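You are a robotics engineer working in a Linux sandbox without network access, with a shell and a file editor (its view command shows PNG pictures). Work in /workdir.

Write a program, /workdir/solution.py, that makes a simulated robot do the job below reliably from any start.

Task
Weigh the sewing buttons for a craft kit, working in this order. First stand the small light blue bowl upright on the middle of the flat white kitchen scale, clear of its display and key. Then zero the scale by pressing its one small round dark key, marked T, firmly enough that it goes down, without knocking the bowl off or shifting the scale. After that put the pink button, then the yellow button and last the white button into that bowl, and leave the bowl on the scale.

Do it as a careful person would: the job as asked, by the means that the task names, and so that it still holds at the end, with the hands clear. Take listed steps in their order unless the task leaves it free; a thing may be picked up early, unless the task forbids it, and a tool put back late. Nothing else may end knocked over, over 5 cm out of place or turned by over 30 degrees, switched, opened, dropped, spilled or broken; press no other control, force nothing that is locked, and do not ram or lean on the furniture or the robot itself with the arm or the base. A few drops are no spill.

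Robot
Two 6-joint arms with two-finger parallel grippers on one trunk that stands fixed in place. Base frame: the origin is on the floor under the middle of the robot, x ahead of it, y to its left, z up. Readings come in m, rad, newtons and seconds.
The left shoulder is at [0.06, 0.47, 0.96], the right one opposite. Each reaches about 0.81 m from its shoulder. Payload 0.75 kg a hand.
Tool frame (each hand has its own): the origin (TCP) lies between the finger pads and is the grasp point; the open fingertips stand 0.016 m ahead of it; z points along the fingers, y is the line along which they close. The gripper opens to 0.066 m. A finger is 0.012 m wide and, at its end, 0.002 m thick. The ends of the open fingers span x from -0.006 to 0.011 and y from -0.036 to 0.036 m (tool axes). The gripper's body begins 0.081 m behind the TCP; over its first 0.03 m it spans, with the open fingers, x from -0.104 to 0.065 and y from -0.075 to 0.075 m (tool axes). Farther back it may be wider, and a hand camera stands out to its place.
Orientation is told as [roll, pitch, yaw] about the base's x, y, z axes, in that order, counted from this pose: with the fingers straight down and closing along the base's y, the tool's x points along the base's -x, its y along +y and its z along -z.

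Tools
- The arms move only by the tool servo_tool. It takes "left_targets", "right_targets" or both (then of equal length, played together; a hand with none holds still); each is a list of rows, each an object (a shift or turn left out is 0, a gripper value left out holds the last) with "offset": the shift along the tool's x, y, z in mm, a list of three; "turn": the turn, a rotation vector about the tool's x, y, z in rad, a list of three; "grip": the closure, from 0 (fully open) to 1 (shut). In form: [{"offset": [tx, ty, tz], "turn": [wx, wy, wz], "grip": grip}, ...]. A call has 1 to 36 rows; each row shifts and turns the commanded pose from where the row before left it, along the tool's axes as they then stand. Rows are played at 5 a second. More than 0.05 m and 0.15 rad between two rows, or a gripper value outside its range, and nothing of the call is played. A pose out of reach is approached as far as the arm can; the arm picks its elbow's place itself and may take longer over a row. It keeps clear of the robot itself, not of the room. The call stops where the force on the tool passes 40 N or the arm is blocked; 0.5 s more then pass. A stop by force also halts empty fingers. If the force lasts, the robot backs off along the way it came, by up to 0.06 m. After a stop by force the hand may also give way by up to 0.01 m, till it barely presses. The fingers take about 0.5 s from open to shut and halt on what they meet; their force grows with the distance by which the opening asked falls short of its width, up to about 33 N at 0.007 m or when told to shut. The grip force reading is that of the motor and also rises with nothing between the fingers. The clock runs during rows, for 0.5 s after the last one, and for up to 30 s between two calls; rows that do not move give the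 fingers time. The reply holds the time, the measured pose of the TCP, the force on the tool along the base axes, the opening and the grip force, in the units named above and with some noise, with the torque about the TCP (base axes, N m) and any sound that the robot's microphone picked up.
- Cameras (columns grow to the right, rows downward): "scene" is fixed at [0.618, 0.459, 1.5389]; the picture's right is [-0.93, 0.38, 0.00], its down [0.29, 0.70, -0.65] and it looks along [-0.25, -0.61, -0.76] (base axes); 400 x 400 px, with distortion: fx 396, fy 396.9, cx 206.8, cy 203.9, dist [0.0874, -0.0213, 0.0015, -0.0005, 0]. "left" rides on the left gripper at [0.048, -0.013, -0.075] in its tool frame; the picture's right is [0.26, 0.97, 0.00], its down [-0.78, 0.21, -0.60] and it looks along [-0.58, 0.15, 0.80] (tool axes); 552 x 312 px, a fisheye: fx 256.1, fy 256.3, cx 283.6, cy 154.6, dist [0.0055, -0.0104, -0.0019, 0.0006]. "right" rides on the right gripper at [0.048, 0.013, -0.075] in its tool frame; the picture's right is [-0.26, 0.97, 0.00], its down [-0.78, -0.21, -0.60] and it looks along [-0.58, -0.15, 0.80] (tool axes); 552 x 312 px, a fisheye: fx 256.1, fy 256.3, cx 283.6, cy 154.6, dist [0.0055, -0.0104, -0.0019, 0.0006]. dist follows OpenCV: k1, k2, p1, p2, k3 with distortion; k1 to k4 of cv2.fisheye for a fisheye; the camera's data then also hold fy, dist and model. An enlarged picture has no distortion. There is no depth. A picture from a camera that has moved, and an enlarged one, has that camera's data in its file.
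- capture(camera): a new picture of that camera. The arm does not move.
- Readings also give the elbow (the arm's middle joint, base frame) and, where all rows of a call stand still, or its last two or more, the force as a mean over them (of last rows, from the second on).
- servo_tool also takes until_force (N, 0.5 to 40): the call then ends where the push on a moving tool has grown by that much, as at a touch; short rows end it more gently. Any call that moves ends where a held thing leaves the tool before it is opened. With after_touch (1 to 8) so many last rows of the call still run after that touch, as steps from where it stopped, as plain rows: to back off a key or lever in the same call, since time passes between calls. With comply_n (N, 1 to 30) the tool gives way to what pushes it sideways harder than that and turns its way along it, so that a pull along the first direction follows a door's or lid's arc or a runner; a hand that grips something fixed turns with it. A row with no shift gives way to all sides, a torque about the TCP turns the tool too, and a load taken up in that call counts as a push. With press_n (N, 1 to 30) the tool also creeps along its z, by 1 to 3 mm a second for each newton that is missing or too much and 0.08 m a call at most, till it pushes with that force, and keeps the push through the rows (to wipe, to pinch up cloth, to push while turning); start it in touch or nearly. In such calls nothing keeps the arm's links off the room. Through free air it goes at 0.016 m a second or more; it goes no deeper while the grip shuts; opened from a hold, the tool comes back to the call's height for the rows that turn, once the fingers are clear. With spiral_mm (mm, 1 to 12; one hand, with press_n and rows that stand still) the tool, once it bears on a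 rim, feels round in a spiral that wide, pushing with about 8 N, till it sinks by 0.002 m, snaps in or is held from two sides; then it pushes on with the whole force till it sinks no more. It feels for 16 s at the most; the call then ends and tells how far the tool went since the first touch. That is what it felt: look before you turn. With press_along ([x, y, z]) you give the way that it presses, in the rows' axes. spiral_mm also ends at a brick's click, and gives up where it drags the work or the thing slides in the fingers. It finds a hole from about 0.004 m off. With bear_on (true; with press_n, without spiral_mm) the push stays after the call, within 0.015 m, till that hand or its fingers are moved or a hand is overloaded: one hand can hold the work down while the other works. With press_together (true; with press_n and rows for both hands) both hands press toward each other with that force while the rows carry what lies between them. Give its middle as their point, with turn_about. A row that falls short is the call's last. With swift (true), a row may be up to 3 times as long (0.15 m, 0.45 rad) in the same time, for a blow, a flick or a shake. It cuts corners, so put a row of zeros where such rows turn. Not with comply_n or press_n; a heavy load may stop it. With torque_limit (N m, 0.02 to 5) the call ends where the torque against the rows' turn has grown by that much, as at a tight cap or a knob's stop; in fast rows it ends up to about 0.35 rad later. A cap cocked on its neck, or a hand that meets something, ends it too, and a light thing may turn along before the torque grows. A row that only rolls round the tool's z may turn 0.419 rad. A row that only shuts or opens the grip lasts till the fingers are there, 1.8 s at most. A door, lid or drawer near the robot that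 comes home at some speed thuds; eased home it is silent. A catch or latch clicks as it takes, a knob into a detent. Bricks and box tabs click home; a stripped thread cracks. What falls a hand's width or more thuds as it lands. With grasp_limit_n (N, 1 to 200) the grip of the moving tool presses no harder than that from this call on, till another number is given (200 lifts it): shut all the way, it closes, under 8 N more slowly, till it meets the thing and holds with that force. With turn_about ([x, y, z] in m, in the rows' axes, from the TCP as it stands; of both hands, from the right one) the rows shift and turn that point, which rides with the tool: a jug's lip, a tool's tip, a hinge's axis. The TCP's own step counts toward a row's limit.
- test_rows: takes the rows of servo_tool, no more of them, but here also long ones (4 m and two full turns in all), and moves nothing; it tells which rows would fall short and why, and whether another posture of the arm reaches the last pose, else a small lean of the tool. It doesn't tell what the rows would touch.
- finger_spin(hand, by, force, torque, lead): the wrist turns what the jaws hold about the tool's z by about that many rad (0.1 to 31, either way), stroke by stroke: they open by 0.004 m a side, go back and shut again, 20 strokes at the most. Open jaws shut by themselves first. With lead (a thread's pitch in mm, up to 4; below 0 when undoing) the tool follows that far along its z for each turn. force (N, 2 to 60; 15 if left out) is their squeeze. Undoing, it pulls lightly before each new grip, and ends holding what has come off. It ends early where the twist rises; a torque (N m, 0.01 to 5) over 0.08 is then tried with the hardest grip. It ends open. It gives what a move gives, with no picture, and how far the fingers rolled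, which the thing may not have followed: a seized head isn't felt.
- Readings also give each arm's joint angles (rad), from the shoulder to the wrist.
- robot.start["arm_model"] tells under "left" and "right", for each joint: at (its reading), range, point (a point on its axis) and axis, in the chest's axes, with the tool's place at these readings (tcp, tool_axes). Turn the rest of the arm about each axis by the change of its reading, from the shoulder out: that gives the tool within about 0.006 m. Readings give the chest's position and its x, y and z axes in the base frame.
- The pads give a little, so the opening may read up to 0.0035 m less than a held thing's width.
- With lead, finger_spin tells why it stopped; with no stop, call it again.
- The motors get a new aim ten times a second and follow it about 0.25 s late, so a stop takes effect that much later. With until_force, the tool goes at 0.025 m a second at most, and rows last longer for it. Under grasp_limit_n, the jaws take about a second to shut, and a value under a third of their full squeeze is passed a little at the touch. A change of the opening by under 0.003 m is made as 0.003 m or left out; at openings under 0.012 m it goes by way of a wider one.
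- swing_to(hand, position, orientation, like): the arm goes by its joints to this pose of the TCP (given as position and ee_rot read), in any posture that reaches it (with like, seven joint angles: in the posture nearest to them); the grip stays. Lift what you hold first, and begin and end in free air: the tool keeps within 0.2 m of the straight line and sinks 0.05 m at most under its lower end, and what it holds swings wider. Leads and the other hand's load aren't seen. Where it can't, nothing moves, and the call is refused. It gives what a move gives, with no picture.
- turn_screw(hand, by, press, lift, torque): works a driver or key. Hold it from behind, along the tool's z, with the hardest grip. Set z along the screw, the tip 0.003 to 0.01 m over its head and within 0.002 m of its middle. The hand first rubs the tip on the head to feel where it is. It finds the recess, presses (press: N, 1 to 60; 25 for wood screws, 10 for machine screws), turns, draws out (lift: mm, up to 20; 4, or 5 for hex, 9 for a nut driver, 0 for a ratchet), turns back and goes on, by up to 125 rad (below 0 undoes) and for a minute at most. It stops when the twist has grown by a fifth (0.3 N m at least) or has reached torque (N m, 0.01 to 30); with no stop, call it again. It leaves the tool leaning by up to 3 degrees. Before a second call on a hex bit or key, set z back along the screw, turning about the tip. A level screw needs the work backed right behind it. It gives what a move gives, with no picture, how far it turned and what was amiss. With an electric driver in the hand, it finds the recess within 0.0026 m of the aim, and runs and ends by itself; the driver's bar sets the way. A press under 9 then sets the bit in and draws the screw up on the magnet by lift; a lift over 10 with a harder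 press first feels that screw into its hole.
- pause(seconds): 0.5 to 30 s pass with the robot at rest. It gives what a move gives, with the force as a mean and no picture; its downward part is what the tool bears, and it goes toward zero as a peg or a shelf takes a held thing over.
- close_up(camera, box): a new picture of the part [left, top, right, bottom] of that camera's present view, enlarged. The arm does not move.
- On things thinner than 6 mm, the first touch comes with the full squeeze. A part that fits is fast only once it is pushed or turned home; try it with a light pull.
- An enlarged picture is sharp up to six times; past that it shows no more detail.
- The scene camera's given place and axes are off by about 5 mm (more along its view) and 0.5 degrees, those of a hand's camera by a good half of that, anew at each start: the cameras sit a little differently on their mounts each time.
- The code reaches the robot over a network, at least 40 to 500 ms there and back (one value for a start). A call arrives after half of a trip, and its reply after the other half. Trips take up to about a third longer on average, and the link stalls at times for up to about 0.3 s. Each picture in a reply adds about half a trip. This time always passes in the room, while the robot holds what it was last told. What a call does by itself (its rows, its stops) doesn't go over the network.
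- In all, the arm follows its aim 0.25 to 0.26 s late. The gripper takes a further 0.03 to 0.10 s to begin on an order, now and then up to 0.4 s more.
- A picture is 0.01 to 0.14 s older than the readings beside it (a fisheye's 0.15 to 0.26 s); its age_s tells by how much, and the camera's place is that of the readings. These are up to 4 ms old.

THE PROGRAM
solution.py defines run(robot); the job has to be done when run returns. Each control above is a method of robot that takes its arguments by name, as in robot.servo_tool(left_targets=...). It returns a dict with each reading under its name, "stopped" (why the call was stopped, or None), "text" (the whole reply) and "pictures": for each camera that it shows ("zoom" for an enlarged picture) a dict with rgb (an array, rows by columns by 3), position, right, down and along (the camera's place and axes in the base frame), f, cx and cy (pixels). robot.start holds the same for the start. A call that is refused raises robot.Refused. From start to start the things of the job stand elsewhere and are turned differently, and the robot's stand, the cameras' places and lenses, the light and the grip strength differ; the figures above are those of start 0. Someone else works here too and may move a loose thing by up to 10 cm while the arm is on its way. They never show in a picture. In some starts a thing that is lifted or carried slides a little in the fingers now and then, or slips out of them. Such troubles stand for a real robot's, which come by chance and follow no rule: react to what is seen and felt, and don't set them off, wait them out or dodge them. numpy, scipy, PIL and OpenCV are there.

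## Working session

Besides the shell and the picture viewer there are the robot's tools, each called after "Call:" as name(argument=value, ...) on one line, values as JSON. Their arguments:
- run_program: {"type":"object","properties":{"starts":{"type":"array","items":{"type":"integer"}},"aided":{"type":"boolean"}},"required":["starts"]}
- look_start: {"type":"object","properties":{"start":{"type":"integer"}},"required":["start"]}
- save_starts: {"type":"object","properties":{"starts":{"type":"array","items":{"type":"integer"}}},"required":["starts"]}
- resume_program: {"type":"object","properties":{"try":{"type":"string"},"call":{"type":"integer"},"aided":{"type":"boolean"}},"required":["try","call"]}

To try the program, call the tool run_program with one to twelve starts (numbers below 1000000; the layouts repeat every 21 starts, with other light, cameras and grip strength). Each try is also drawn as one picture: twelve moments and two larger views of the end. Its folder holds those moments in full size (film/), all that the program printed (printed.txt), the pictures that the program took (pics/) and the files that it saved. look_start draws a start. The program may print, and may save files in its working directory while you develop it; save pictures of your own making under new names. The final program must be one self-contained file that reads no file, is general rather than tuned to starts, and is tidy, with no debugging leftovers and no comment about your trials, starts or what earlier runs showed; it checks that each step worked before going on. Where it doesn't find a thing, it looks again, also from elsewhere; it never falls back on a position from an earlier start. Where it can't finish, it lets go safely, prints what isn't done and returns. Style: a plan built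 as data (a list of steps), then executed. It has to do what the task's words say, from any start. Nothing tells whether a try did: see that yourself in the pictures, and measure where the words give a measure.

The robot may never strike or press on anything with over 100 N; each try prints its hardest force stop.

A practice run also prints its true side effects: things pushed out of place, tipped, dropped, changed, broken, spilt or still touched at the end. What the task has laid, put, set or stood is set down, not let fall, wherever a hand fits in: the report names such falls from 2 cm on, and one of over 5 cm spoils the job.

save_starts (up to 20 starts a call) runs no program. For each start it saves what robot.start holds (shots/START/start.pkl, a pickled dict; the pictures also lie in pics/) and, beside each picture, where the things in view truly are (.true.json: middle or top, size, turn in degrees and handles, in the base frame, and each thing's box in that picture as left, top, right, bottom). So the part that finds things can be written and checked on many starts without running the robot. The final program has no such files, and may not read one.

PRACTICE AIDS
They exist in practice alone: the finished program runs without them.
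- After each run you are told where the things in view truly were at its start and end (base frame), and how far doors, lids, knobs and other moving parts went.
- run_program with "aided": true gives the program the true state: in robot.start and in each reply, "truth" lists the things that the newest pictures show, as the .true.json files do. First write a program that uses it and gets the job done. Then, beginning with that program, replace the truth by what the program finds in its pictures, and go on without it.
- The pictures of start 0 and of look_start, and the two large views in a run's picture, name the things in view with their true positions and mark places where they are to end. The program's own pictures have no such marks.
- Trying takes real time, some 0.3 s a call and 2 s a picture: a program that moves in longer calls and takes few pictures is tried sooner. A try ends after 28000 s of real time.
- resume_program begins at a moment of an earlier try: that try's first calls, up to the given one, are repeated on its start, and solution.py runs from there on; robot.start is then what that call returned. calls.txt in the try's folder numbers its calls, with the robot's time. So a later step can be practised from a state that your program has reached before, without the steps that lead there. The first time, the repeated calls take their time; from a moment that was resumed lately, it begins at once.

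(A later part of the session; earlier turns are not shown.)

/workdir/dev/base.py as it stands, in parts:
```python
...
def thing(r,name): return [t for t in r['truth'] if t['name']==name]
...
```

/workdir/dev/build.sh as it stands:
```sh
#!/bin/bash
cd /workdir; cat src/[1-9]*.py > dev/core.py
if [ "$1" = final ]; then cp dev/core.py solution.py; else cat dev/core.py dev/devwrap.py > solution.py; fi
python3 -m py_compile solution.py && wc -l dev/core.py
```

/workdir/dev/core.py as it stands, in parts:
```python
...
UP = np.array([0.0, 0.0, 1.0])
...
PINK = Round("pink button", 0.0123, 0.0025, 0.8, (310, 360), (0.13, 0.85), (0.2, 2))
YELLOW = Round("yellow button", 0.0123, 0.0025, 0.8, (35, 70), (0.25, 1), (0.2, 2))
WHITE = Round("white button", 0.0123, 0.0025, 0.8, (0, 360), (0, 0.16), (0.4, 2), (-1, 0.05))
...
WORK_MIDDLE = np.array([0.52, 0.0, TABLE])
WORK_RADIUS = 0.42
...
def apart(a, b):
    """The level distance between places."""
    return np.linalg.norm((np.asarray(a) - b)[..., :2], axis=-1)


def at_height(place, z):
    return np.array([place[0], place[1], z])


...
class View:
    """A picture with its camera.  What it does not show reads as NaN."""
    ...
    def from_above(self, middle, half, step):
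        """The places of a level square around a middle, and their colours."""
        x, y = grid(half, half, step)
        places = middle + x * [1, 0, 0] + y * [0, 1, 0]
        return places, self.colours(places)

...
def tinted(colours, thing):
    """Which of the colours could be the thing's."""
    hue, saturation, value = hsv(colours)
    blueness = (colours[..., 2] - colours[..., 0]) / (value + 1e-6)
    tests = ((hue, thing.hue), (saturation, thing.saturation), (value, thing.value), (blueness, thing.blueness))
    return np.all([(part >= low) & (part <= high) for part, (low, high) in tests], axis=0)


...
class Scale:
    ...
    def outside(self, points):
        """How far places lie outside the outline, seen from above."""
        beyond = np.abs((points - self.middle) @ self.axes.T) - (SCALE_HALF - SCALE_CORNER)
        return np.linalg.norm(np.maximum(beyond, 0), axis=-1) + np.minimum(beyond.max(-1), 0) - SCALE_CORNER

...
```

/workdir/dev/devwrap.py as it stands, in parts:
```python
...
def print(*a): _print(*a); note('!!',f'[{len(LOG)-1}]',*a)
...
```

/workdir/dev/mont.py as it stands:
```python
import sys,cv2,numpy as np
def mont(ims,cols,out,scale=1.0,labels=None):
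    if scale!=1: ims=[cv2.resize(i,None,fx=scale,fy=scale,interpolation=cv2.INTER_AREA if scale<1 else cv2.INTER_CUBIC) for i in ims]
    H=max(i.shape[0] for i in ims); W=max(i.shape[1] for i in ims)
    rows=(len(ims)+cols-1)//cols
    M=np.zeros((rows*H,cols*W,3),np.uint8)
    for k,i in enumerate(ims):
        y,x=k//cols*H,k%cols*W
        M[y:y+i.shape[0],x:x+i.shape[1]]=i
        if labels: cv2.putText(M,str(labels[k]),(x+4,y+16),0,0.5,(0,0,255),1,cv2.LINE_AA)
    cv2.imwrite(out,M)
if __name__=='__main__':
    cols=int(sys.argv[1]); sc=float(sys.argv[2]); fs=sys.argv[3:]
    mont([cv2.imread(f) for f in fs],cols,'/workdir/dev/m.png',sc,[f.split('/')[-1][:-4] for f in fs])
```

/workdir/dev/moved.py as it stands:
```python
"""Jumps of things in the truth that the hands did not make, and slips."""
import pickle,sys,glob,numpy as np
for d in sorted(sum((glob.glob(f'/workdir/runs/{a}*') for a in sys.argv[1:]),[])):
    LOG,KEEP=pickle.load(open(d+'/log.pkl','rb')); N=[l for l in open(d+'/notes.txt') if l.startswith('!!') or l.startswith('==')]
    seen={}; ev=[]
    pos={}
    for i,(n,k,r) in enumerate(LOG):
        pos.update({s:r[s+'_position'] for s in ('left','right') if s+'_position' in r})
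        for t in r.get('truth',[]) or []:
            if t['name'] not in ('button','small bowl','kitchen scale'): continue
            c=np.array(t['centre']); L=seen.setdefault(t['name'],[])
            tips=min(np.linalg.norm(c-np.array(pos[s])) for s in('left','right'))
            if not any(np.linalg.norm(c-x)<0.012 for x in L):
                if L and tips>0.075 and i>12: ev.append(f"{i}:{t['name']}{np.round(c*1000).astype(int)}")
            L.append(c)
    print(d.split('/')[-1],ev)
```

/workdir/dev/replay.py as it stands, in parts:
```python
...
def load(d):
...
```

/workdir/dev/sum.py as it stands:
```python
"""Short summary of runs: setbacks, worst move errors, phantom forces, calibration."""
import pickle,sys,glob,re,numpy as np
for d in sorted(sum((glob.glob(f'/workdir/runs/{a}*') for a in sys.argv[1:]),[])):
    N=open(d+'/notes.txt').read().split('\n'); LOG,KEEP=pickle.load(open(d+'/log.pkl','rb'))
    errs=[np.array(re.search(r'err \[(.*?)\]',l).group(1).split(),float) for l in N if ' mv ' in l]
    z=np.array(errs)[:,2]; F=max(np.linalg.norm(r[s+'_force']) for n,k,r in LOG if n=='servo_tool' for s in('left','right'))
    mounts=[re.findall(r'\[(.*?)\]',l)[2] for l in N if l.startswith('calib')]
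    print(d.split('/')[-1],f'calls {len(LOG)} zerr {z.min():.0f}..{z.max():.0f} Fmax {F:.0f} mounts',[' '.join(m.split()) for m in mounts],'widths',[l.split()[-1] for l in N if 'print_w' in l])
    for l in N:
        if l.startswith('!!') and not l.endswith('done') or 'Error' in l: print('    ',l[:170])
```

View /workdir/dev/m.png

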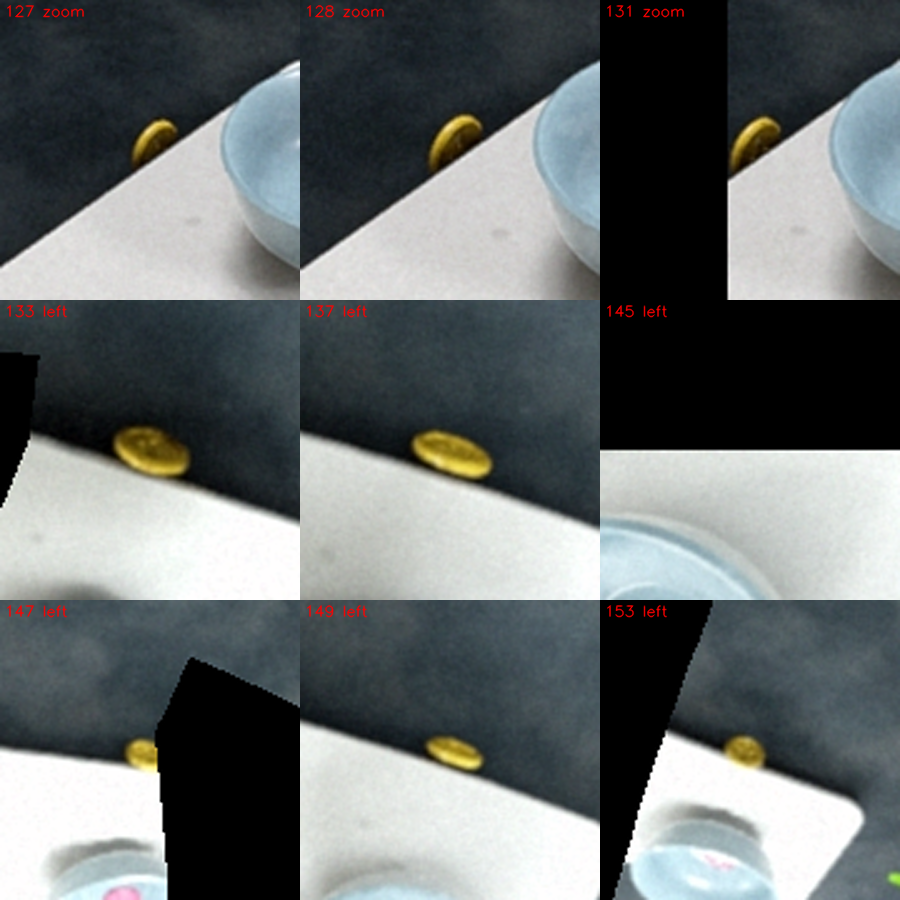

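Call:
run_program(starts=[56,33,58,59,60,61,62,63,64,65], aided=true)

```text
start 56: the program ran to its end; ended at 274 s after 158 calls; force stops 0; side effects: none; picture: runs/022_start56/film.png
truly, at the start (base frame, m): small bowl middle [0.619, -0.26, 0.783], turned -98.0 degrees; kitchen scale pan top [0.529, -0.037, 0.778], turned -45.0 degrees; kitchen scale tare button middle [0.494, -0.149, 0.779], slid to -0.0 (shut 0.0, open 0.002); button middle [0.42, 0.18, 0.762], turned 144.0 degrees; button middle [0.443, 0.083, 0.762], turned -30.0 degrees; button middle [0.32, 0.029, 0.762], turned 133.0 degrees; kitchen scale middle [0.516, -0.049, 0.769], turned -45.0 degrees; light green florist tape middle [0.53, 0.247, 0.766], turned -45.0 degrees; florist wire middle [0.612, 0.251, 0.761]; florist wire middle [0.626, 0.236, 0.761]; crepe leaf middle [0.654, 0.159, 0.762], its own corners [[0.63, 0.121, 0.763], [0.686, 0.169, 0.764], [0.667, 0.19, 0.763], [0.614, 0.14, 0.763]], 100% lying open; florist wire middle [0.641, 0.221, 0.761]; crepe leaf middle [0.689, 0.124, 0.762], its own corners [[0.669, 0.084, 0.763], [0.721, 0.137, 0.764], [0.7, 0.156, 0.763], [0.651, 0.101, 0.763]], 100% lying open; gift note middle [0.622, 0.339, 0.761], its own corners [[0.61, 0.288, 0.76], [0.674, 0.352, 0.76], [0.635, 0.391, 0.76], [0.571, 0.327, 0.76]], 100% lying open; crepe petal middle [0.718, 0.049, 0.761], its own corners [[0.709, 0.022, 0.762], [0.742, 0.046, 0.762], [0.72, 0.073, 0.762], [0.69, 0.046, 0.761]], 100% lying open
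truly, at the end (base frame, m): small bowl middle [0.527, -0.036, 0.801], turned -76.0 degrees; kitchen scale pan top [0.529, -0.037, 0.778], turned -45.0 degrees; kitchen scale tare button middle [0.494, -0.149, 0.779], slid to -0.0 (shut 0.0, open 0.002); button middle [0.535, -0.043, 0.787], turned 136.0 degrees; button middle [0.532, -0.035, 0.791], turned -31.0 degrees; button middle [0.527, -0.042, 0.795], turned 154.0 degrees; gift note middle [0.622, 0.339, 0.761], its own corners [[0.61, 0.288, 0.76], [0.674, 0.352, 0.76], [0.635, 0.391, 0.76], [0.571, 0.327, 0.76]], 100% lying open; light green florist tape middle [0.53, 0.247, 0.766], turned -45.0 degrees; florist wire middle [0.612, 0.251, 0.761]; florist wire middle [0.626, 0.236, 0.761]
truly, parts that move: kitchen scale tare button slides from 0 (shut) to 2 (open) mm: -0 at the start, -0 to 2 on the way, -0 at the end
done

start 33: the program ran to its end; ended at 254 s after 156 calls; force stops 0; side effects: none; picture: runs/022_start33/film.png
truly, at the start (base frame, m): small bowl middle [0.484, -0.177, 0.783], turned -58.0 degrees; kitchen scale pan top [0.448, 0.0, 0.778], turned -90.0 degrees; kitchen scale tare button middle [0.344, -0.055, 0.779], slid to -0.0 (shut 0.0, open 0.002); button middle [0.52, 0.194, 0.762], turned -68.0 degrees; button middle [0.413, 0.185, 0.762], turned 78.0 degrees; button middle [0.369, 0.214, 0.762], turned 97.0 degrees; kitchen scale middle [0.43, 0.0, 0.769], turned -90.0 degrees; crepe petal middle [0.604, -0.138, 0.761], its own corners [[0.591, -0.163, 0.762], [0.627, -0.146, 0.762], [0.61, -0.114, 0.762], [0.576, -0.135, 0.762]], 100% lying open; light green florist tape middle [0.65, 0.2, 0.766], turned -90.0 degrees; crepe petal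 middle [0.628, -0.208, 0.762], its own corners [[0.608, -0.228, 0.762], [0.648, -0.222, 0.761], [0.641, -0.188, 0.761], [0.602, -0.197, 0.762]], 100% lying open; crepe petal middle [0.617, -0.268, 0.761], its own corners [[0.591, -0.28, 0.762], [0.631, -0.289, 0.762], [0.637, -0.253, 0.762], [0.596, -0.248, 0.761]], 100% lying open; crepe petal middle [0.642, -0.073, 0.761], its own corners [[0.617, -0.086, 0.762], [0.657, -0.092, 0.762], [0.661, -0.058, 0.762], [0.62, -0.055, 0.761]], 100% lying open; crepe leaf middle [0.675, 0.05, 0.762], its own corners [[0.631, 0.04, 0.763], [0.705, 0.034, 0.764], [0.706, 0.062, 0.763], [0.633, 0.065, 0.763]], 100% lying open; florist wire middle [0.71, 0.145, 0.761]; florist wire middle [0.71, 0.124, 0.761]; florist wire middle [0.71, 0.103, 0.761]
truly, at the end (base frame, m): small bowl middle [0.45, -0.002, 0.801], turned -40.0 degrees; kitchen scale pan top [0.448, 0.0, 0.778], turned -90.0 degrees; kitchen scale tare button middle [0.344, -0.055, 0.779], slid to -0.0 (shut 0.0, open 0.002); button middle [0.457, -0.01, 0.787], turned -86.0 degrees; button middle [0.452, -0.01, 0.791], turned 69.0 degrees; button middle [0.45, -0.008, 0.795], turned 89.0 degrees; crepe petal middle [0.617, -0.268, 0.761], its own corners [[0.591, -0.28, 0.762], [0.631, -0.289, 0.762], [0.637, -0.253, 0.762], [0.596, -0.248, 0.761]], 100% lying open
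truly, parts that move: kitchen scale tare button slides from 0 (shut) to 2 (open) mm: -0 at the start, -0 to 2 on the way, -0 at the end
done

start 58: the program ran to its end; ended at 257 s after 169 calls; force stops 0; side effects: none; picture: runs/022_start58/film.png
truly, at the start (base frame, m): small bowl middle [0.611, -0.163, 0.783], turned -74.0 degrees; kitchen scale pan top [0.529, 0.034, 0.778], turned -45.0 degrees; kitchen scale tare button middle [0.494, -0.078, 0.779], slid to -0.0 (shut 0.0, open 0.002); button middle [0.501, 0.216, 0.762], turned -37.0 degrees; button middle [0.393, 0.132, 0.762], turned -101.0 degrees; button middle [0.349, 0.066, 0.762], turned 113.0 degrees; kitchen scale middle [0.516, 0.021, 0.769], turned -45.0 degrees; light green florist tape middle [0.53, 0.318, 0.766], turned -45.0 degrees; crepe leaf middle [0.654, 0.23, 0.762], its own corners [[0.63, 0.192, 0.763], [0.686, 0.24, 0.764], [0.667, 0.261, 0.763], [0.614, 0.21, 0.763]], 100% lying open; florist wire middle [0.612, 0.322, 0.761]; florist wire middle [0.626, 0.307, 0.761]; florist wire middle [0.641, 0.292, 0.761]; crepe leaf middle [0.689, 0.194, 0.762], its own corners [[0.669, 0.154, 0.763], [0.721, 0.207, 0.764], [0.7, 0.227, 0.763], [0.651, 0.171, 0.763]], 100% lying open; crepe petal middle [0.718, 0.12, 0.761], its own corners [[0.709, 0.093, 0.762], [0.742, 0.117, 0.762], [0.72, 0.144, 0.762], [0.69, 0.117, 0.761]], 100% lying open
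truly, at the end (base frame, m): small bowl middle [0.533, 0.036, 0.801], turned -53.0 degrees; kitchen scale pan top [0.529, 0.034, 0.778], turned -45.0 degrees; kitchen scale tare button middle [0.494, -0.078, 0.779], slid to -0.0 (shut 0.0, open 0.002); button middle [0.536, 0.034, 0.787], turned -49.0 degrees; button middle [0.54, 0.03, 0.791], turned -97.0 degrees; button middle [0.54, 0.028, 0.795], turned 127.0 degrees; light green florist tape middle [0.53, 0.318, 0.766], turned -45.0 degrees; gift note middle [0.622, 0.41, 0.761], its own corners [[0.61, 0.359, 0.76], [0.674, 0.422, 0.76], [0.635, 0.461, 0.76], [0.571, 0.398, 0.76]], 100% lying open; florist wire middle [0.612, 0.322, 0.761]; florist wire middle [0.626, 0.307, 0.761]; florist wire middle [0.641, 0.292, 0.761]
truly, parts that move: kitchen scale tare button slides from 0 (shut) to 2 (open) mm: -0 at the start, -0 to 2 on the way, -0 at the end
put the white button into the bowl: the white button does not show in the bowl
done

start 59: the program ran to its end; ended at 460 s after 272 calls; force stops 0; side effects: none; picture: runs/022_start59/film.png
truly, at the start (base frame, m): small bowl middle [0.711, -0.191, 0.783], turned -20.0 degrees; kitchen scale pan top [0.529, -0.037, 0.778], turned -45.0 degrees; kitchen scale tare button middle [0.494, -0.149, 0.779], slid to -0.0 (shut 0.0, open 0.002); button middle [0.431, 0.129, 0.762], turned 104.0 degrees; button middle [0.412, 0.088, 0.762], turned 156.0 degrees; button middle [0.364, -0.036, 0.762], turned 178.0 degrees; light green florist tape middle [0.53, 0.247, 0.766], turned -45.0 degrees; kitchen scale middle [0.516, -0.049, 0.769], turned -45.0 degrees; florist wire middle [0.612, 0.251, 0.761]; florist wire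 middle [0.626, 0.236, 0.761]; crepe leaf middle [0.654, 0.159, 0.762], its own corners [[0.63, 0.121, 0.763], [0.686, 0.169, 0.764], [0.667, 0.19, 0.763], [0.614, 0.14, 0.763]], 100% lying open; florist wire middle [0.641, 0.221, 0.761]; crepe leaf middle [0.689, 0.124, 0.762], its own corners [[0.669, 0.084, 0.763], [0.721, 0.137, 0.764], [0.7, 0.156, 0.763], [0.651, 0.101, 0.763]], 100% lying open
truly, at the end (base frame, m): small bowl middle [0.536, -0.037, 0.801], turned -4.0 degrees; kitchen scale pan top [0.529, -0.037, 0.778], turned -45.0 degrees; kitchen scale tare button middle [0.494, -0.149, 0.779], slid to -0.0 (shut 0.0, open 0.002); button middle [0.546, -0.042, 0.787], turned 100.0 degrees; button middle [0.545, -0.044, 0.791], turned 158.0 degrees; button middle [0.542, -0.024, 0.792], turned -101.0 degrees; gift note middle [0.622, 0.339, 0.761], its own corners [[0.61, 0.288, 0.76], [0.674, 0.352, 0.76], [0.635, 0.391, 0.76], [0.571, 0.327, 0.76]], 100% lying open; light green florist tape middle [0.53, 0.247, 0.766], turned -45.0 degrees; florist wire middle [0.612, 0.251, 0.761]
truly, parts that move: kitchen scale tare button slides from 0 (shut) to 2 (open) mm: -0 at the start, -0 to 2 on the way, -0 at the end
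put the white button into the bowl: the right arm was stopped: stopped in row 9 (right hand): the held thing left the tool; the commanded pose is now the measured one
put the white button into the bowl: the white button does not show in the bowl
the white button is hidden in the bowl: it was let go there, and it lies nowhere else
done

start 60: the program ran to its end; ended at 253 s after 162 calls; force stops 0; side effects: none; picture: runs/022_start60/film.png
truly, at the start (base frame, m): small bowl middle [0.706, -0.18, 0.783], turned 172.0 degrees; kitchen scale pan top [0.529, -0.037, 0.778], turned -45.0 degrees; kitchen scale tare button middle [0.494, -0.149, 0.779], slid to -0.0 (shut 0.0, open 0.002); button middle [0.421, 0.132, 0.762], turned 102.0 degrees; button middle [0.448, 0.063, 0.762], turned 172.0 degrees; button middle [0.309, 0.03, 0.762], turned 115.0 degrees; light green florist tape middle [0.53, 0.247, 0.766], turned -45.0 degrees; kitchen scale middle [0.516, -0.049, 0.769], turned -45.0 degrees; florist wire middle [0.612, 0.251, 0.761]; florist wire middle [0.626, 0.236, 0.761]; crepe leaf middle [0.654, 0.159, 0.762], its own corners [[0.63, 0.121, 0.763], [0.686, 0.169, 0.764], [0.667, 0.19, 0.763], [0.614, 0.14, 0.763]], 100% lying open; florist wire middle [0.641, 0.221, 0.761]
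truly, at the end (base frame, m): small bowl middle [0.535, -0.039, 0.801], turned -174.0 degrees; kitchen scale pan top [0.529, -0.037, 0.778], turned -45.0 degrees; kitchen scale tare button middle [0.494, -0.149, 0.779], slid to -0.0 (shut 0.0, open 0.002); button middle [0.546, -0.047, 0.787], turned 99.0 degrees; button middle [0.548, -0.048, 0.791], turned 176.0 degrees; button middle [0.551, -0.052, 0.795], turned 133.0 degrees; light green florist tape middle [0.53, 0.247, 0.766], turned -45.0 degrees; gift note middle [0.622, 0.339, 0.761], its own corners [[0.61, 0.288, 0.76], [0.674, 0.352, 0.76], [0.635, 0.391, 0.76], [0.571, 0.327, 0.76]], 100% lying open; florist wire middle [0.612, 0.251, 0.761]; florist wire middle [0.626, 0.236, 0.761]
truly, parts that move: kitchen scale tare button slides from 0 (shut) to 2 (open) mm: -0 at the start, -0 to 2 on the way, -0 at the end
done

start 61: the program ran to its end; ended at 258 s after 156 calls; force stops 0; side effects: none; picture: runs/022_start61/film.png
truly, at the start (base frame, m): small bowl middle [0.694, -0.16, 0.783], turned -154.0 degrees; kitchen scale pan top [0.529, 0.034, 0.778], turned -45.0 degrees; kitchen scale tare button middle [0.494, -0.078, 0.779], slid to -0.0 (shut 0.0, open 0.002); button middle [0.503, 0.182, 0.762], turned 173.0 degrees; button middle [0.423, 0.092, 0.762], turned -56.0 degrees; button middle [0.296, 0.132, 0.762], turned 135.0 degrees; kitchen scale middle [0.516, 0.021, 0.769], turned -45.0 degrees; light green florist tape middle [0.53, 0.318, 0.766], turned -45.0 degrees; florist wire middle [0.612, 0.322, 0.761]; crepe leaf middle [0.654, 0.23, 0.762], its own corners [[0.63, 0.192, 0.763], [0.686, 0.24, 0.764], [0.667, 0.261, 0.763], [0.614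, 0.21, 0.763]], 100% lying open; florist wire middle [0.626, 0.307, 0.761]; florist wire middle [0.641, 0.292, 0.761]
truly, at the end (base frame, m): small bowl middle [0.533, 0.033, 0.801], turned -136.0 degrees; kitchen scale pan top [0.529, 0.034, 0.778], turned -45.0 degrees; kitchen scale tare button middle [0.494, -0.078, 0.779], slid to -0.0 (shut 0.0, open 0.002); button middle [0.542, 0.029, 0.787], turned 162.0 degrees; button middle [0.536, 0.029, 0.791], turned -49.0 degrees; button middle [0.54, 0.028, 0.795], turned 148.0 degrees; light green florist tape middle [0.53, 0.318, 0.766], turned -45.0 degrees; florist wire middle [0.612, 0.322, 0.761]; florist wire middle [0.626, 0.307, 0.761]; florist wire middle [0.641, 0.292, 0.761]
truly, parts that move: kitchen scale tare button slides from 0 (shut) to 2 (open) mm: -0 at the start, -0 to 2 on the way, -0 at the end
done

start 62: the program ran to its end; ended at 255 s after 170 calls; force stops 0; side effects: none; picture: runs/022_start62/film.png
truly, at the start (base frame, m): small bowl middle [0.677, -0.29, 0.783], turned -30.0 degrees; kitchen scale pan top [0.529, -0.037, 0.778], turned -45.0 degrees; kitchen scale tare button middle [0.494, -0.149, 0.779], slid to -0.0 (shut 0.0, open 0.002); button middle [0.453, 0.089, 0.762], turned 85.0 degrees; button middle [0.383, 0.135, 0.762], turned -1.0 degrees; button middle [0.33, 0.006, 0.762], turned -117.0 degrees; light green florist tape middle [0.53, 0.247, 0.766], turned -45.0 degrees; kitchen scale middle [0.516, -0.049, 0.769], turned -45.0 degrees; florist wire middle [0.612, 0.251, 0.761]; florist wire middle [0.626, 0.236, 0.761]; crepe leaf middle [0.654, 0.159, 0.762], its own corners [[0.63, 0.121, 0.763], [0.686, 0.169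, 0.764], [0.667, 0.19, 0.763], [0.614, 0.14, 0.763]], 100% lying open; florist wire middle [0.641, 0.221, 0.761]; crepe leaf middle [0.689, 0.124, 0.762], its own corners [[0.669, 0.084, 0.763], [0.721, 0.137, 0.764], [0.7, 0.156, 0.763], [0.651, 0.101, 0.763]], 100% lying open
truly, at the end (base frame, m): small bowl middle [0.538, -0.038, 0.801], turned 0.0 degrees; kitchen scale pan top [0.529, -0.037, 0.778], turned -45.0 degrees; kitchen scale tare button middle [0.494, -0.149, 0.779], slid to -0.0 (shut 0.0, open 0.002); button middle [0.547, -0.044, 0.787], turned 80.0 degrees; button middle [0.545, -0.046, 0.791], turned 2.0 degrees; button middle [0.549, -0.038, 0.795], turned -134.0 degrees; gift note middle [0.622, 0.339, 0.761], its own corners [[0.61, 0.288, 0.76], [0.674, 0.352, 0.76], [0.635, 0.391, 0.76], [0.571, 0.327, 0.76]], 100% lying open; light green florist tape middle [0.53, 0.247, 0.766], turned -45.0 degrees; florist wire middle [0.612, 0.251, 0.761]
truly, parts that move: kitchen scale tare button slides from 0 (shut) to 2 (open) mm: -0 at the start, -0 to 2 on the way, -0 at the end
done

start 63: the program ran to its end; ended at 286 s after 190 calls; force stops 0; side effects: none; picture: runs/022_start63/film.png
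truly, at the start (base frame, m): small bowl middle [0.646, -0.189, 0.783], turned -65.0 degrees; kitchen scale pan top [0.529, -0.037, 0.778], turned -45.0 degrees; kitchen scale tare button middle [0.494, -0.149, 0.779], slid to -0.0 (shut 0.0, open 0.002); button middle [0.436, 0.123, 0.762], turned 42.0 degrees; button middle [0.386, 0.139, 0.762], turned 178.0 degrees; button middle [0.446, 0.04, 0.762], turned -135.0 degrees; kitchen scale middle [0.516, -0.049, 0.769], turned -45.0 degrees; light green florist tape middle [0.53, 0.248, 0.766], turned -45.0 degrees; crepe leaf middle [0.654, 0.159, 0.762], its own corners [[0.63, 0.121, 0.763], [0.686, 0.17, 0.764], [0.667, 0.191, 0.763], [0.614, 0.14, 0.763]], 100% lying open; florist wire middle [0.612, 0.251, 0.761]; florist wire middle [0.626, 0.236, 0.761]; florist wire middle [0.641, 0.222, 0.761]; crepe leaf middle [0.689, 0.124, 0.762], its own corners [[0.669, 0.084, 0.763], [0.721, 0.137, 0.764], [0.7, 0.156, 0.763], [0.651, 0.101, 0.763]], 100% lying open
truly, at the end (base frame, m): small bowl middle [0.529, -0.036, 0.801], turned -45.0 degrees; kitchen scale pan top [0.529, -0.037, 0.778], turned -45.0 degrees; kitchen scale tare button middle [0.494, -0.149, 0.779], slid to -0.0 (shut 0.0, open 0.002); button middle [0.541, -0.046, 0.787], turned 38.0 degrees; button middle [0.539, -0.045, 0.791], turned 160.0 degrees; button middle [0.54, -0.047, 0.795], turned -154.0 degrees; light green florist tape middle [0.53, 0.248, 0.766], turned -45.0 degrees; florist wire middle [0.612, 0.251, 0.761]
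truly, parts that move: kitchen scale tare button slides from 0 (shut) to 2 (open) mm: -0 at the start, -0 to 2 on the way, -0 at the end
put the yellow button into the bowl: the yellow button has been moved
done

start 64: the program ran to its end; ended at 326 s after 206 calls; force stops 0; side effects: none; picture: runs/022_start64/film.png
truly, at the start (base frame, m): small bowl middle [0.615, -0.139, 0.783], turned -93.0 degrees; kitchen scale pan top [0.529, 0.034, 0.778], turned -45.0 degrees; kitchen scale tare button middle [0.494, -0.078, 0.779], slid to -0.0 (shut 0.0, open 0.002); button middle [0.407, 0.21, 0.762], turned -47.0 degrees; button middle [0.382, 0.119, 0.762], turned 20.0 degrees; button middle [0.344, 0.059, 0.762], turned 177.0 degrees; kitchen scale middle [0.516, 0.021, 0.769], turned -45.0 degrees; light green florist tape middle [0.53, 0.318, 0.766], turned -45.0 degrees
truly, at the end (base frame, m): small bowl middle [0.527, 0.034, 0.801], turned -73.0 degrees; kitchen scale pan top [0.529, 0.034, 0.778], turned -45.0 degrees; kitchen scale tare button middle [0.494, -0.078, 0.779], slid to -0.0 (shut 0.0, open 0.002); button middle [0.53, 0.03, 0.791], turned 26.0 degrees; button middle [0.532, 0.027, 0.795], turned -171.0 degrees; light green florist tape middle [0.53, 0.318, 0.766], turned -45.0 degrees; gift note middle [0.622, 0.41, 0.761], its own corners [[0.61, 0.359, 0.76], [0.674, 0.422, 0.76], [0.635, 0.461, 0.76], [0.571, 0.398, 0.76]], 100% lying open; florist wire middle [0.612, 0.322, 0.761]; florist wire middle [0.626, 0.307, 0.761]; florist wire middle [0.641, 0.292, 0.761]
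truly, parts that move: kitchen scale tare button slides from 0 (shut) to 2 (open) mm: -0 at the start, -0 to 2 on the way, -0 at the end
zero the scale: the bowl seems to have been moved
done

start 65: the program ran to its end; ended at 321 s after 210 calls; force stops 0; side effects: none; picture: runs/022_start65/film.png
truly, at the start (base frame, m): small bowl middle [0.711, -0.205, 0.783], turned -115.0 degrees; kitchen scale pan top [0.529, 0.034, 0.778], turned -45.0 degrees; kitchen scale tare button middle [0.494, -0.078, 0.779], slid to -0.0 (shut 0.0, open 0.002); button middle [0.434, 0.27, 0.762], turned 70.0 degrees; button middle [0.34, 0.145, 0.762], turned 155.0 degrees; button middle [0.309, 0.11, 0.762], turned -140.0 degrees; kitchen scale middle [0.516, 0.021, 0.769], turned -45.0 degrees; light green florist tape middle [0.53, 0.318, 0.766], turned -45.0 degrees; florist wire middle [0.611, 0.322, 0.761]
truly, at the end (base frame, m): small bowl middle [0.529, 0.037, 0.801], turned -83.0 degrees; kitchen scale pan top [0.529, 0.034, 0.778], turned -45.0 degrees; kitchen scale tare button middle [0.494, -0.078, 0.779], slid to -0.0 (shut 0.0, open 0.002); button middle [0.534, 0.033, 0.787], turned 55.0 degrees; button middle [0.538, 0.033, 0.791], turned 161.0 degrees; button middle [0.533, 0.036, 0.795], turned -127.0 degrees; light green florist tape middle [0.53, 0.318, 0.766], turned -45.0 degrees; gift note middle [0.622, 0.41, 0.761], its own corners [[0.61, 0.359, 0.76], [0.673, 0.423, 0.76], [0.634, 0.462, 0.76], [0.571, 0.398, 0.76]], 100% lying open; florist wire middle [0.611, 0.322, 0.761]; florist wire middle [0.626, 0.307, 0.761]; florist wire middle [0.641, 0.292, 0.761]
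truly, parts that move: kitchen scale tare button slides from 0 (shut) to 2 (open) mm: -0 at the start, -0 to 2 on the way, -0 at the end
zero the scale: the bowl seems to have been moved
done
```

```bash
cd /workdir && python3 dev/sum.py 022; python3 dev/moved.py 022; cat > dev/ends.py <<'E'
import sys,glob,pickle; sys.path.insert(0,'/workdir/dev')
from core import *
from mont import mont
# the last view into the bowl of each run
ims=[];lab=[]
for d in sorted(glob.glob(f'/workdir/runs/{sys.argv[1]}*')):
    LOG,KEEP=pickle.load(open(d+'/log.pkl','rb'))
    k=[k for k in KEEP if k[0]=='inbowl'][-1]; j=k[1]
    while not LOG[j][2].get('pictures'): j-=1
    v=View(list(LOG[j][2]['pictures'].values())[0]); v.origin,v.axes=k[2],k[3]
    im=v.from_above(k[5]+0.012*UP,0.04,0.0004)[1]
    ims.append((np.clip(np.nan_to_num(im),0,1)*255).astype(np.uint8)[...,::-1].copy()); lab.append(d.split('_')[-1])
mont(ims,5,'/workdir/dev/m.png',1,lab)
E
python3 dev/ends.py 022
```

```text
022_start33 calls 157 zerr -8..7 Fmax 32 mounts ['-1.1 -1.1 3.1', '-1.2 2.1 4.1'] widths ['None', '29.7']
022_start56 calls 159 zerr -9..14 Fmax 35 mounts ['1.3 1.6 0.', '-0.5 -0.1 2.1'] widths ['29.4']
022_start58 calls 170 zerr -8..13 Fmax 31 mounts ['-1. 0.5 2.6', '-3.7 -1.9 1.6'] widths ['30.0']
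     !! [160] put the white button into the bowl: the white button does not show in the bowl
022_start59 calls 273 zerr -8..14 Fmax 34 mounts ['-0.4 -0.8 0.5', '0.7 -2. 2.6'] widths ['29.1']
     !! [171] put the white button into the bowl: the right arm was stopped: stopped in row 9 (right hand): the held thing left the tool; the commanded pose is now the measure
     !! [215] put the white button into the bowl: the white button does not show in the bowl
     !! [269] the white button is hidden in the bowl: it was let go there, and it lies nowhere else
022_start60 calls 163 zerr -9..13 Fmax 33 mounts ['-3.1 1. 6.5', '2.1 -0.6 7.4'] widths ['29.4']
022_start61 calls 157 zerr -11..13 Fmax 34 mounts ['0.2 3.8 0.', '-0.7 2.1 2.1'] widths ['29.1']
022_start62 calls 171 zerr -8..10 Fmax 31 mounts ['1.3 -0.9 1.6', '-1.3 1.7 2.1'] widths ['29.4']
022_start63 calls 191 zerr -8..12 Fmax 32 mounts ['2.4 -1.8 -1.1', '-1. -1.5 2.1'] widths ['29.4']
     !! [103] put the yellow button into the bowl: the yellow button has been moved
022_start64 calls 207 zerr -9..13 Fmax 32 mounts ['-0.7 3.1 5.5', '-1. 0.6 0.'] widths ['28.8']
     !! [65] zero the scale: the bowl seems to have been moved
022_start65 calls 211 zerr -11..12 Fmax 32 mounts ['0.2 4.1 1.6', '0.5 1.1 3.1'] widths ['29.4']
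     !! [66] zero the scale: the bowl seems to have been moved
022_start33 []
022_start56 []
022_start58 []
022_start59 ['170:button[409 -61 780]']
022_start60 []
022_start61 []
022_start62 ['21:small bowl[ 738 -313  783]']
022_start63 ['99:button[429 106 762]']
022_start64 ['49:small bowl[502  24 801]']
022_start65 ['48:small bowl[490   0 801]']
```

View /workdir/dev/m.png

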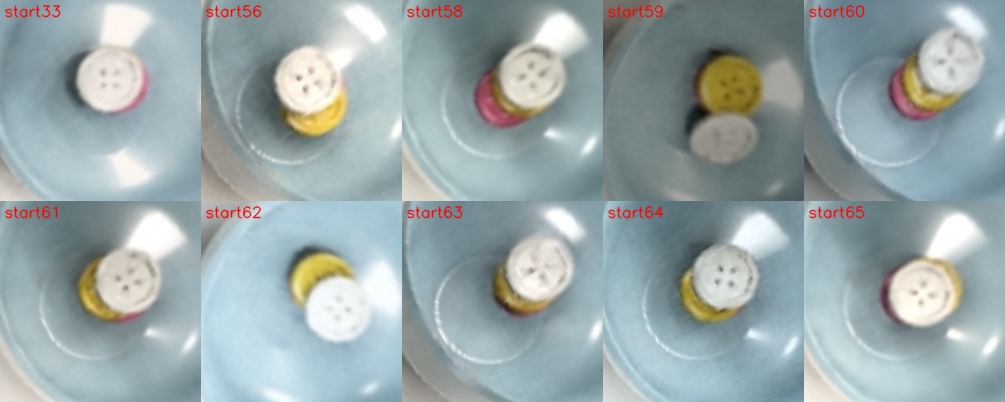

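```bash
cd /workdir && cat >> src/20_vision.py <<'E'
def find_tilted(view, thing, near, reach):
    """The place under a button that stands on its edge or leans on something, within reach of a place, or None.

    Its colour then fills an oval, shown all round, that is as long as the button is wide.
    """
    step = 0.001
    places, colours = view.from_above(near + 0.8 * thing.radius * UP, reach + thing.radius, step)
    _, labels, stats, _ = cv2.connectedComponentsWithStats(tinted(colours, thing).astype(np.uint8))
    cut_off = labels[cv2.dilate(np.isnan(colours[..., 0]).astype(np.uint8), np.ones((3, 3)), borderValue=1) > 0]
    for label in np.setdiff1d(np.flatnonzero(stats[:, cv2.CC_STAT_AREA] > 80), cut_off):
        patch = places[labels == label]
        width, length = 4 * np.sqrt(np.linalg.eigvalsh(np.cov(patch[:, :2].T)))
        if abs(length / (2 * thing.radius) - 1) < 0.15 and len(patch) * step ** 2 > 0.92 * np.pi / 4 * width * length:
            return at_height(patch.mean(0), near[2])
    return None


E
dev/build.sh; tail -c 1200 src/20_vision.py | head -5
cat > dev/t_tilt.py <<'E'
import sys; sys.path.insert(0,'/workdir/dev')
from replay import *
import core
from mont import mont
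def all_tilted(v,t):
    step=0.001; out=[]
    places, colours = v.from_above(WORK_MIDDLE + 0.8 * t.radius * UP, WORK_RADIUS, step)
    _, labels, stats, _ = cv2.connectedComponentsWithStats(tinted(colours, t).astype(np.uint8))
    cut_off = labels[cv2.dilate(np.isnan(colours[..., 0]).astype(np.uint8), np.ones((3, 3)), borderValue=1) > 0]
    A=stats[:, cv2.CC_STAT_AREA]
    for label in np.setdiff1d(np.flatnonzero((A > 80)&(A<1200)), cut_off):
        patch = places[labels == label]
        width, length = 4 * np.sqrt(np.linalg.eigvalsh(np.cov(patch[:, :2].T)))
        out.append((patch.mean(0),length/(2*t.radius),width/(2*t.radius),len(patch)*step**2/(np.pi/4*width*length)))
    return out
if __name__=='__main__':
    np.set_printoptions(suppress=True,precision=1)
    LOG,KEEP,scale,view=load('runs/020_start47')
    for c in (122,125,127,128,131,133,137,140,145,147,149,153,155):
        cam,v=view(c)
        print(c,cam,[(p[:2]*1000,round(l,2),round(w,2),round(f,2),round(1000*float(scale.outside(p)),1)) for p,l,w,f in all_tilted(v,YELLOW)])
E
python3 dev/t_tilt.py | sed 's/np.float64//g;s/array//g'
```

```text
1068 dev/core.py
      trust = 0 if thing.faint else HEIGHT_DOUBT ** 2 / (HEIGHT_DOUBT ** 2 + size_doubt ** 2)
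        return middle + trust * (thing.radius / radius - 1) * (middle - view.origin) - thing.height * UP
    return None


122 scene [(([ 455.9, -406.7]), (1.13), (0.34), (0.69), 304.9), (([ 667.9, -399.7]), (0.96), (0.53), (0.57), 329.9), (([ 368.6, -387.2]), (1.49), (0.96), (0.51), 312.9), (([ 701.1, -385.4]), (1.07), (1.04), (0.7), 333.8), (([ 453.1, -395.8]), (0.71), (0.52), (0.73), 294.6), (([ 672.5, -355.1]), (2.33), (0.95), (0.41), 293.0), (([ 422.5, -360.7]), (1.67), (0.75), (0.49), 268.2), (([ 387.8, -336.1]), (2.33), (1.58), (0.59), 258.4), (([ 434.5, -347.4]), (0.8), (0.32), (0.81), 252.0), (([ 213.6, -301.3]), (1.46), (0.91), (0.53), 342.6), (([ 417.9, -290.2]), (1.62), (0.41), (0.7), 204.1), (([ 486.4, -293.8]), (0.84), (0.46), (0.69), 188.7), (([ 320.2, -264.8]), (0.78), (0.33), (0.7), 241.4), (([ 224.1, -216.1]), (0.7), (0.53), (0.77), 275.0), (([ 202. , -191.1]), (3.03), (1.0), (0.65), 273.3), (([ 277.4, -156.4]), (1.19), (0.45), (0.71), 195.2), (([ 478.4, -148.7]), (0.76), (0.39), (0.74), 50.4), (([379.9, -59.3]), (1.91), (0.95), (0.61), 54.0), (([476.1, 114. ]), (1.35), (0.67), (0.99), 17.1), (([263.3, 117. ]), (1.03), (0.57), (0.51), 172.2), (([274.7, 132.8]), (1.62), (0.61), (0.5), 173.1), (([230.4, 173.8]), (3.07), (1.13), (0.62), 233.4), (([255.6, 156. ]), (0.77), (0.41), (0.76), 202.8), (([321. , 163.6]), (1.44), (0.9), (0.49), 161.8), (([314.3, 189.1]), (1.16), (0.73), (0.64), 184.6), (([203.7, 200.9]), (0.8), (0.37), (0.98), 271.4), (([245.4, 210.5]), (1.26), (0.4), (0.84), 248.4), (([364.9, 202.9]), (0.66), (0.51), (0.55), 158.6), (([389.2, 244.4]), (0.65), (0.35), (0.96), 170.8), (([326. , 275.9]), (0.79), (0.46), (0.71), 237.8), (([381. , 277.2]), (0.88), (0.26), (0.74), 199.9), (([301.5, 316.2]), (0.77), (0.35), (0.9), 283.6), (([544.1, 332.8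]), (1.44), (0.94), (0.71), 180.3), (([310.7, 343.5]), (1.08), (0.51), (0.77), 296.4)]
125 left []
127 zoom [(([ 531. , -223.2]), (2.04), (1.0), (0.57), 117.9), (([477.5, 113.2]), (1.28), (0.5), (0.94), 15.6), (([277.5, 124.3]), (1.14), (0.35), (0.7), 165.4), (([313.7, 240.8]), (1.49), (0.54), (0.45), 221.6), (([401.5, 246.9]), (0.94), (0.46), (0.73), 163.9), (([337.8, 273. ]), (1.79), (0.65), (0.46), 227.4), (([384.6, 264.2]), (1.01), (0.44), (0.46), 188.1), (([370.2, 274.7]), (1.39), (0.8), (0.46), 205.7), (([318.5, 286. ]), (0.99), (0.63), (0.48), 250.2)]
128 zoom [(([477.2, 112.6]), (1.34), (0.49), (0.91), 15.3), (([258.9, 131.1]), (0.95), (0.59), (0.53), 184.2), (([335.5, 238.8]), (1.44), (0.47), (0.5), 204.8), (([400.2, 247.2]), (1.19), (0.84), (0.55), 165.0), (([317. , 246.9]), (1.03), (0.77), (0.47), 223.6), (([385.1, 261.3]), (0.83), (0.52), (0.7), 185.7), (([330.7, 277.2]), (1.08), (0.7), (0.43), 235.4), (([337.7, 299.6]), (4.02), (0.9), (0.54), 246.3), (([349.9, 314.1]), (1.55), (0.41), (0.6), 248.0), (([547.8, 329.6]), (2.12), (1.96), (0.15), 177.1)]
131 zoom [(([547. , 330.3]), (2.06), (1.94), (0.15), 177.8)]
133 left [(([477.7,  98.3]), (1.12), (0.73), (0.99), 5.0), (([555.5, 326.8]), (2.06), (1.14), (0.42), 174.5)]
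137 left [(([477.9,  99.8]), (1.14), (0.61), (0.99), 5.8), (([553.5, 328.8]), (2.07), (1.19), (0.36), 176.4)]
140 right []
145 left []
147 left [(([333.7, 207.8]), (0.94), (0.76), (0.64), 184.1), (([559.1, 319.7]), (1.83), (0.98), (0.66), 167.5)]
149 left [(([388.1, -19.9]), (1.76), (0.33), (0.67), 20.6), (([478.1, 100.4]), (1.17), (0.62), (0.99), 6.1), (([554.2, 329.6]), (1.87), (0.92), (0.53), 177.2)]
153 left [(([476. ,  93.9]), (1.26), (1.2), (0.99), 3.0)]
155 left [(([425.9, 293.9]), (0.99), (0.33), (0.62), 181.9)]
```

```bash
cd /workdir && cat > dev/t_tilt2.py <<'E'
import sys; sys.path.insert(0,'/workdir/dev')
from replay import *
from t_tilt import all_tilted
from mont import mont
from multiprocessing import Pool
cv2.setNumThreads(1)
def one(d):
    try: LOG,KEEP,scale,view=load(d)
    except Exception as e: return d,0,[]
    buttons=[]
    for n,k,r in LOG:
        for t in r.get('truth',[]) or []:
            s=str(t.get('name',t.get('thing','')))
            if s=='button' or s.endswith('button') and 'tare' not in s: buttons.append(t['middle'])
    buttons=np.array(buttons); out=[]; n=0
    calls=sorted({k[1] for k in KEEP if k[0]=='find'})
    for c in calls:
        cam,v=view(c); n+=1
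        for t in (PINK,YELLOW,WHITE):
            for p,l,w,f in all_tilted(v,t):
                if 0.95<l<1.35 and f>0.95 and apart(buttons,p).min()>0.035 and scale.outside(p)>0 and apart(p,WORK_MIDDLE)<WORK_RADIUS:
                    im=v.from_above(p,0.04,0.0008)[1]
                    out.append((c,cam,t.name,np.round(p[:2]*1000),round(l,2),round(w,2),round(f,3),(np.clip(np.nan_to_num(im),0,1)*255).astype(np.uint8)[...,::-1].copy()))
    return d,n,out
if __name__=='__main__':
    ds=sorted(sum((glob.glob(f'runs/{a}*') for a in sys.argv[1:]),[]))
    ims=[];lab=[];N=0
    for d,n,out in Pool(8).map(one,ds):
        N+=n
        if out: print(d,n,len(out),[(o[0],o[1],o[2][0],*map(float,o[4:7])) for o in out[:3]])
        for o in out[:4]: ims.append(o[-1]); lab.append(f'{d[-2:]} {o[1][0]} {o[2][0]}')
    print(N,'views')
    if ims: mont(ims[:60],10,'dev/m.png',1,lab)
E
python3 - <<'E'
import pickle
LOG,KEEP=pickle.load(open('/workdir/runs/022_start59/log.pkl','rb'))
print([ (t.keys(), t.get('name')) for t in LOG[0][2]['truth']][:5])
E
nproc; time python3 dev/t_tilt2.py 020 022 018
```

```text
[(dict_keys(['name', 'centre', 'size', 'yaw', 'tilt', 'foot_top_z']), 'small bowl'), (dict_keys(['name', 'top', 'size', 'yaw']), 'kitchen scale pan'), (dict_keys(['name', 'centre', 'handles', 'moves', 'axis', 'now', 'shut_open']), 'kitchen scale tare button'), (dict_keys(['name', 'centre', 'size', 'yaw', 'tilt', 'foot_top_z']), 'button'), (dict_keys(['name', 'centre', 'size', 'yaw', 'tilt', 'foot_top_z']), 'button')]
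2multiprocessing.pool.RemoteTraceback: 
"""
Traceback (most recent call last):
  File "/workdir/dev/t_tilt2.py", line 14, in one
    if s=='button' or s.endswith('button') and 'tare' not in s: buttons.append(t['middle'])
                                                                               ~^^^^^^^^^^
KeyError: 'middle'
"""

The above exception was the direct cause of the following exception:

Traceback (most recent call last):
  File "/workdir/dev/t_tilt2.py", line 28, in <module>
    for d,n,out in Pool(8).map(one,ds):
                   ~~~~~~~~~~~^^^^^^^^
KeyError: 'middle'

real	0m1.262s
user	0m1.293s
sys	0m0.836s
```

```bash
cd /workdir && sed -i "s/t\['middle'\]/t['centre']/; s/Pool(8)/Pool(2)/" dev/t_tilt2.py && time python3 dev/t_tilt2.py 020 022 018
```

```text
runs/018_start29 74 2 [(246, 'left', 'w', 1.33, 0.2, 0.95), (317, 'left', 'w', 1.01, 0.33, 0.971)]
runs/018_start30 96 3 [(23, 'right', 'y', 0.96, 0.76, 0.993), (37, 'right', 'y', 1.33, 1.0, 0.995), (37, 'right', 'w', 1.08, 0.88, 0.997)]
runs/018_start32 99 7 [(19, 'scene', 'w', 1.21, 0.59, 0.979), (23, 'right', 'y', 0.98, 0.97, 0.991), (23, 'right', 'w', 0.95, 0.69, 0.971)]
runs/020_start44 30 4 [(23, 'right', 'w', 0.97, 0.7, 0.967), (93, 'left', 'w', 1.26, 0.24, 0.973), (102, 'left', 'w', 0.95, 0.19, 0.977)]
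runs/020_start46 37 11 [(18, 'scene', 'w', 1.17, 0.76, 0.951), (40, 'zoom', 'w', 1.15, 0.73, 0.952), (65, 'zoom', 'w', 1.15, 0.73, 0.952)]
runs/020_start47 197 6 [(232, 'zoom', 'w', 1.11, 0.72, 0.955), (251, 'left', 'w', 1.09, 0.93, 0.965), (434, 'zoom', 'w', 1.03, 0.72, 0.95)]
runs/020_start56 69 2 [(28, 'scene', 'w', 1.27, 0.79, 0.988), (158, 'left', 'w', 1.0, 0.7, 0.98)]
runs/020_start57 30 3 [(22, 'right', 'w', 1.02, 0.73, 0.963), (66, 'left', 'w', 1.26, 0.18, 0.974), (96, 'left', 'w', 1.26, 0.22, 0.962)]
runs/022_start33 30 1 [(46, 'right', 'w', 0.99, 0.31, 0.983)]
runs/022_start56 30 2 [(18, 'scene', 'w', 1.18, 0.69, 0.952), (132, 'left', 'y', 1.02, 0.18, 0.951)]
runs/022_start60 30 2 [(22, 'right', 'y', 1.32, 1.26, 0.994), (22, 'right', 'w', 1.06, 0.84, 0.968)]
runs/022_start61 30 1 [(23, 'right', 'w', 1.01, 0.78, 0.976)]
runs/022_start62 32 1 [(80, 'left', 'w', 1.0, 0.27, 0.953)]
runs/022_start64 37 1 [(87, 'left', 'w', 1.2, 0.25, 0.973)]
runs/022_start65 37 1 [(23, 'right', 'w', 0.98, 0.7, 0.965)]
1088 views
real	2m35.548s
user	4m3.076s
sys	0m34.802s
```

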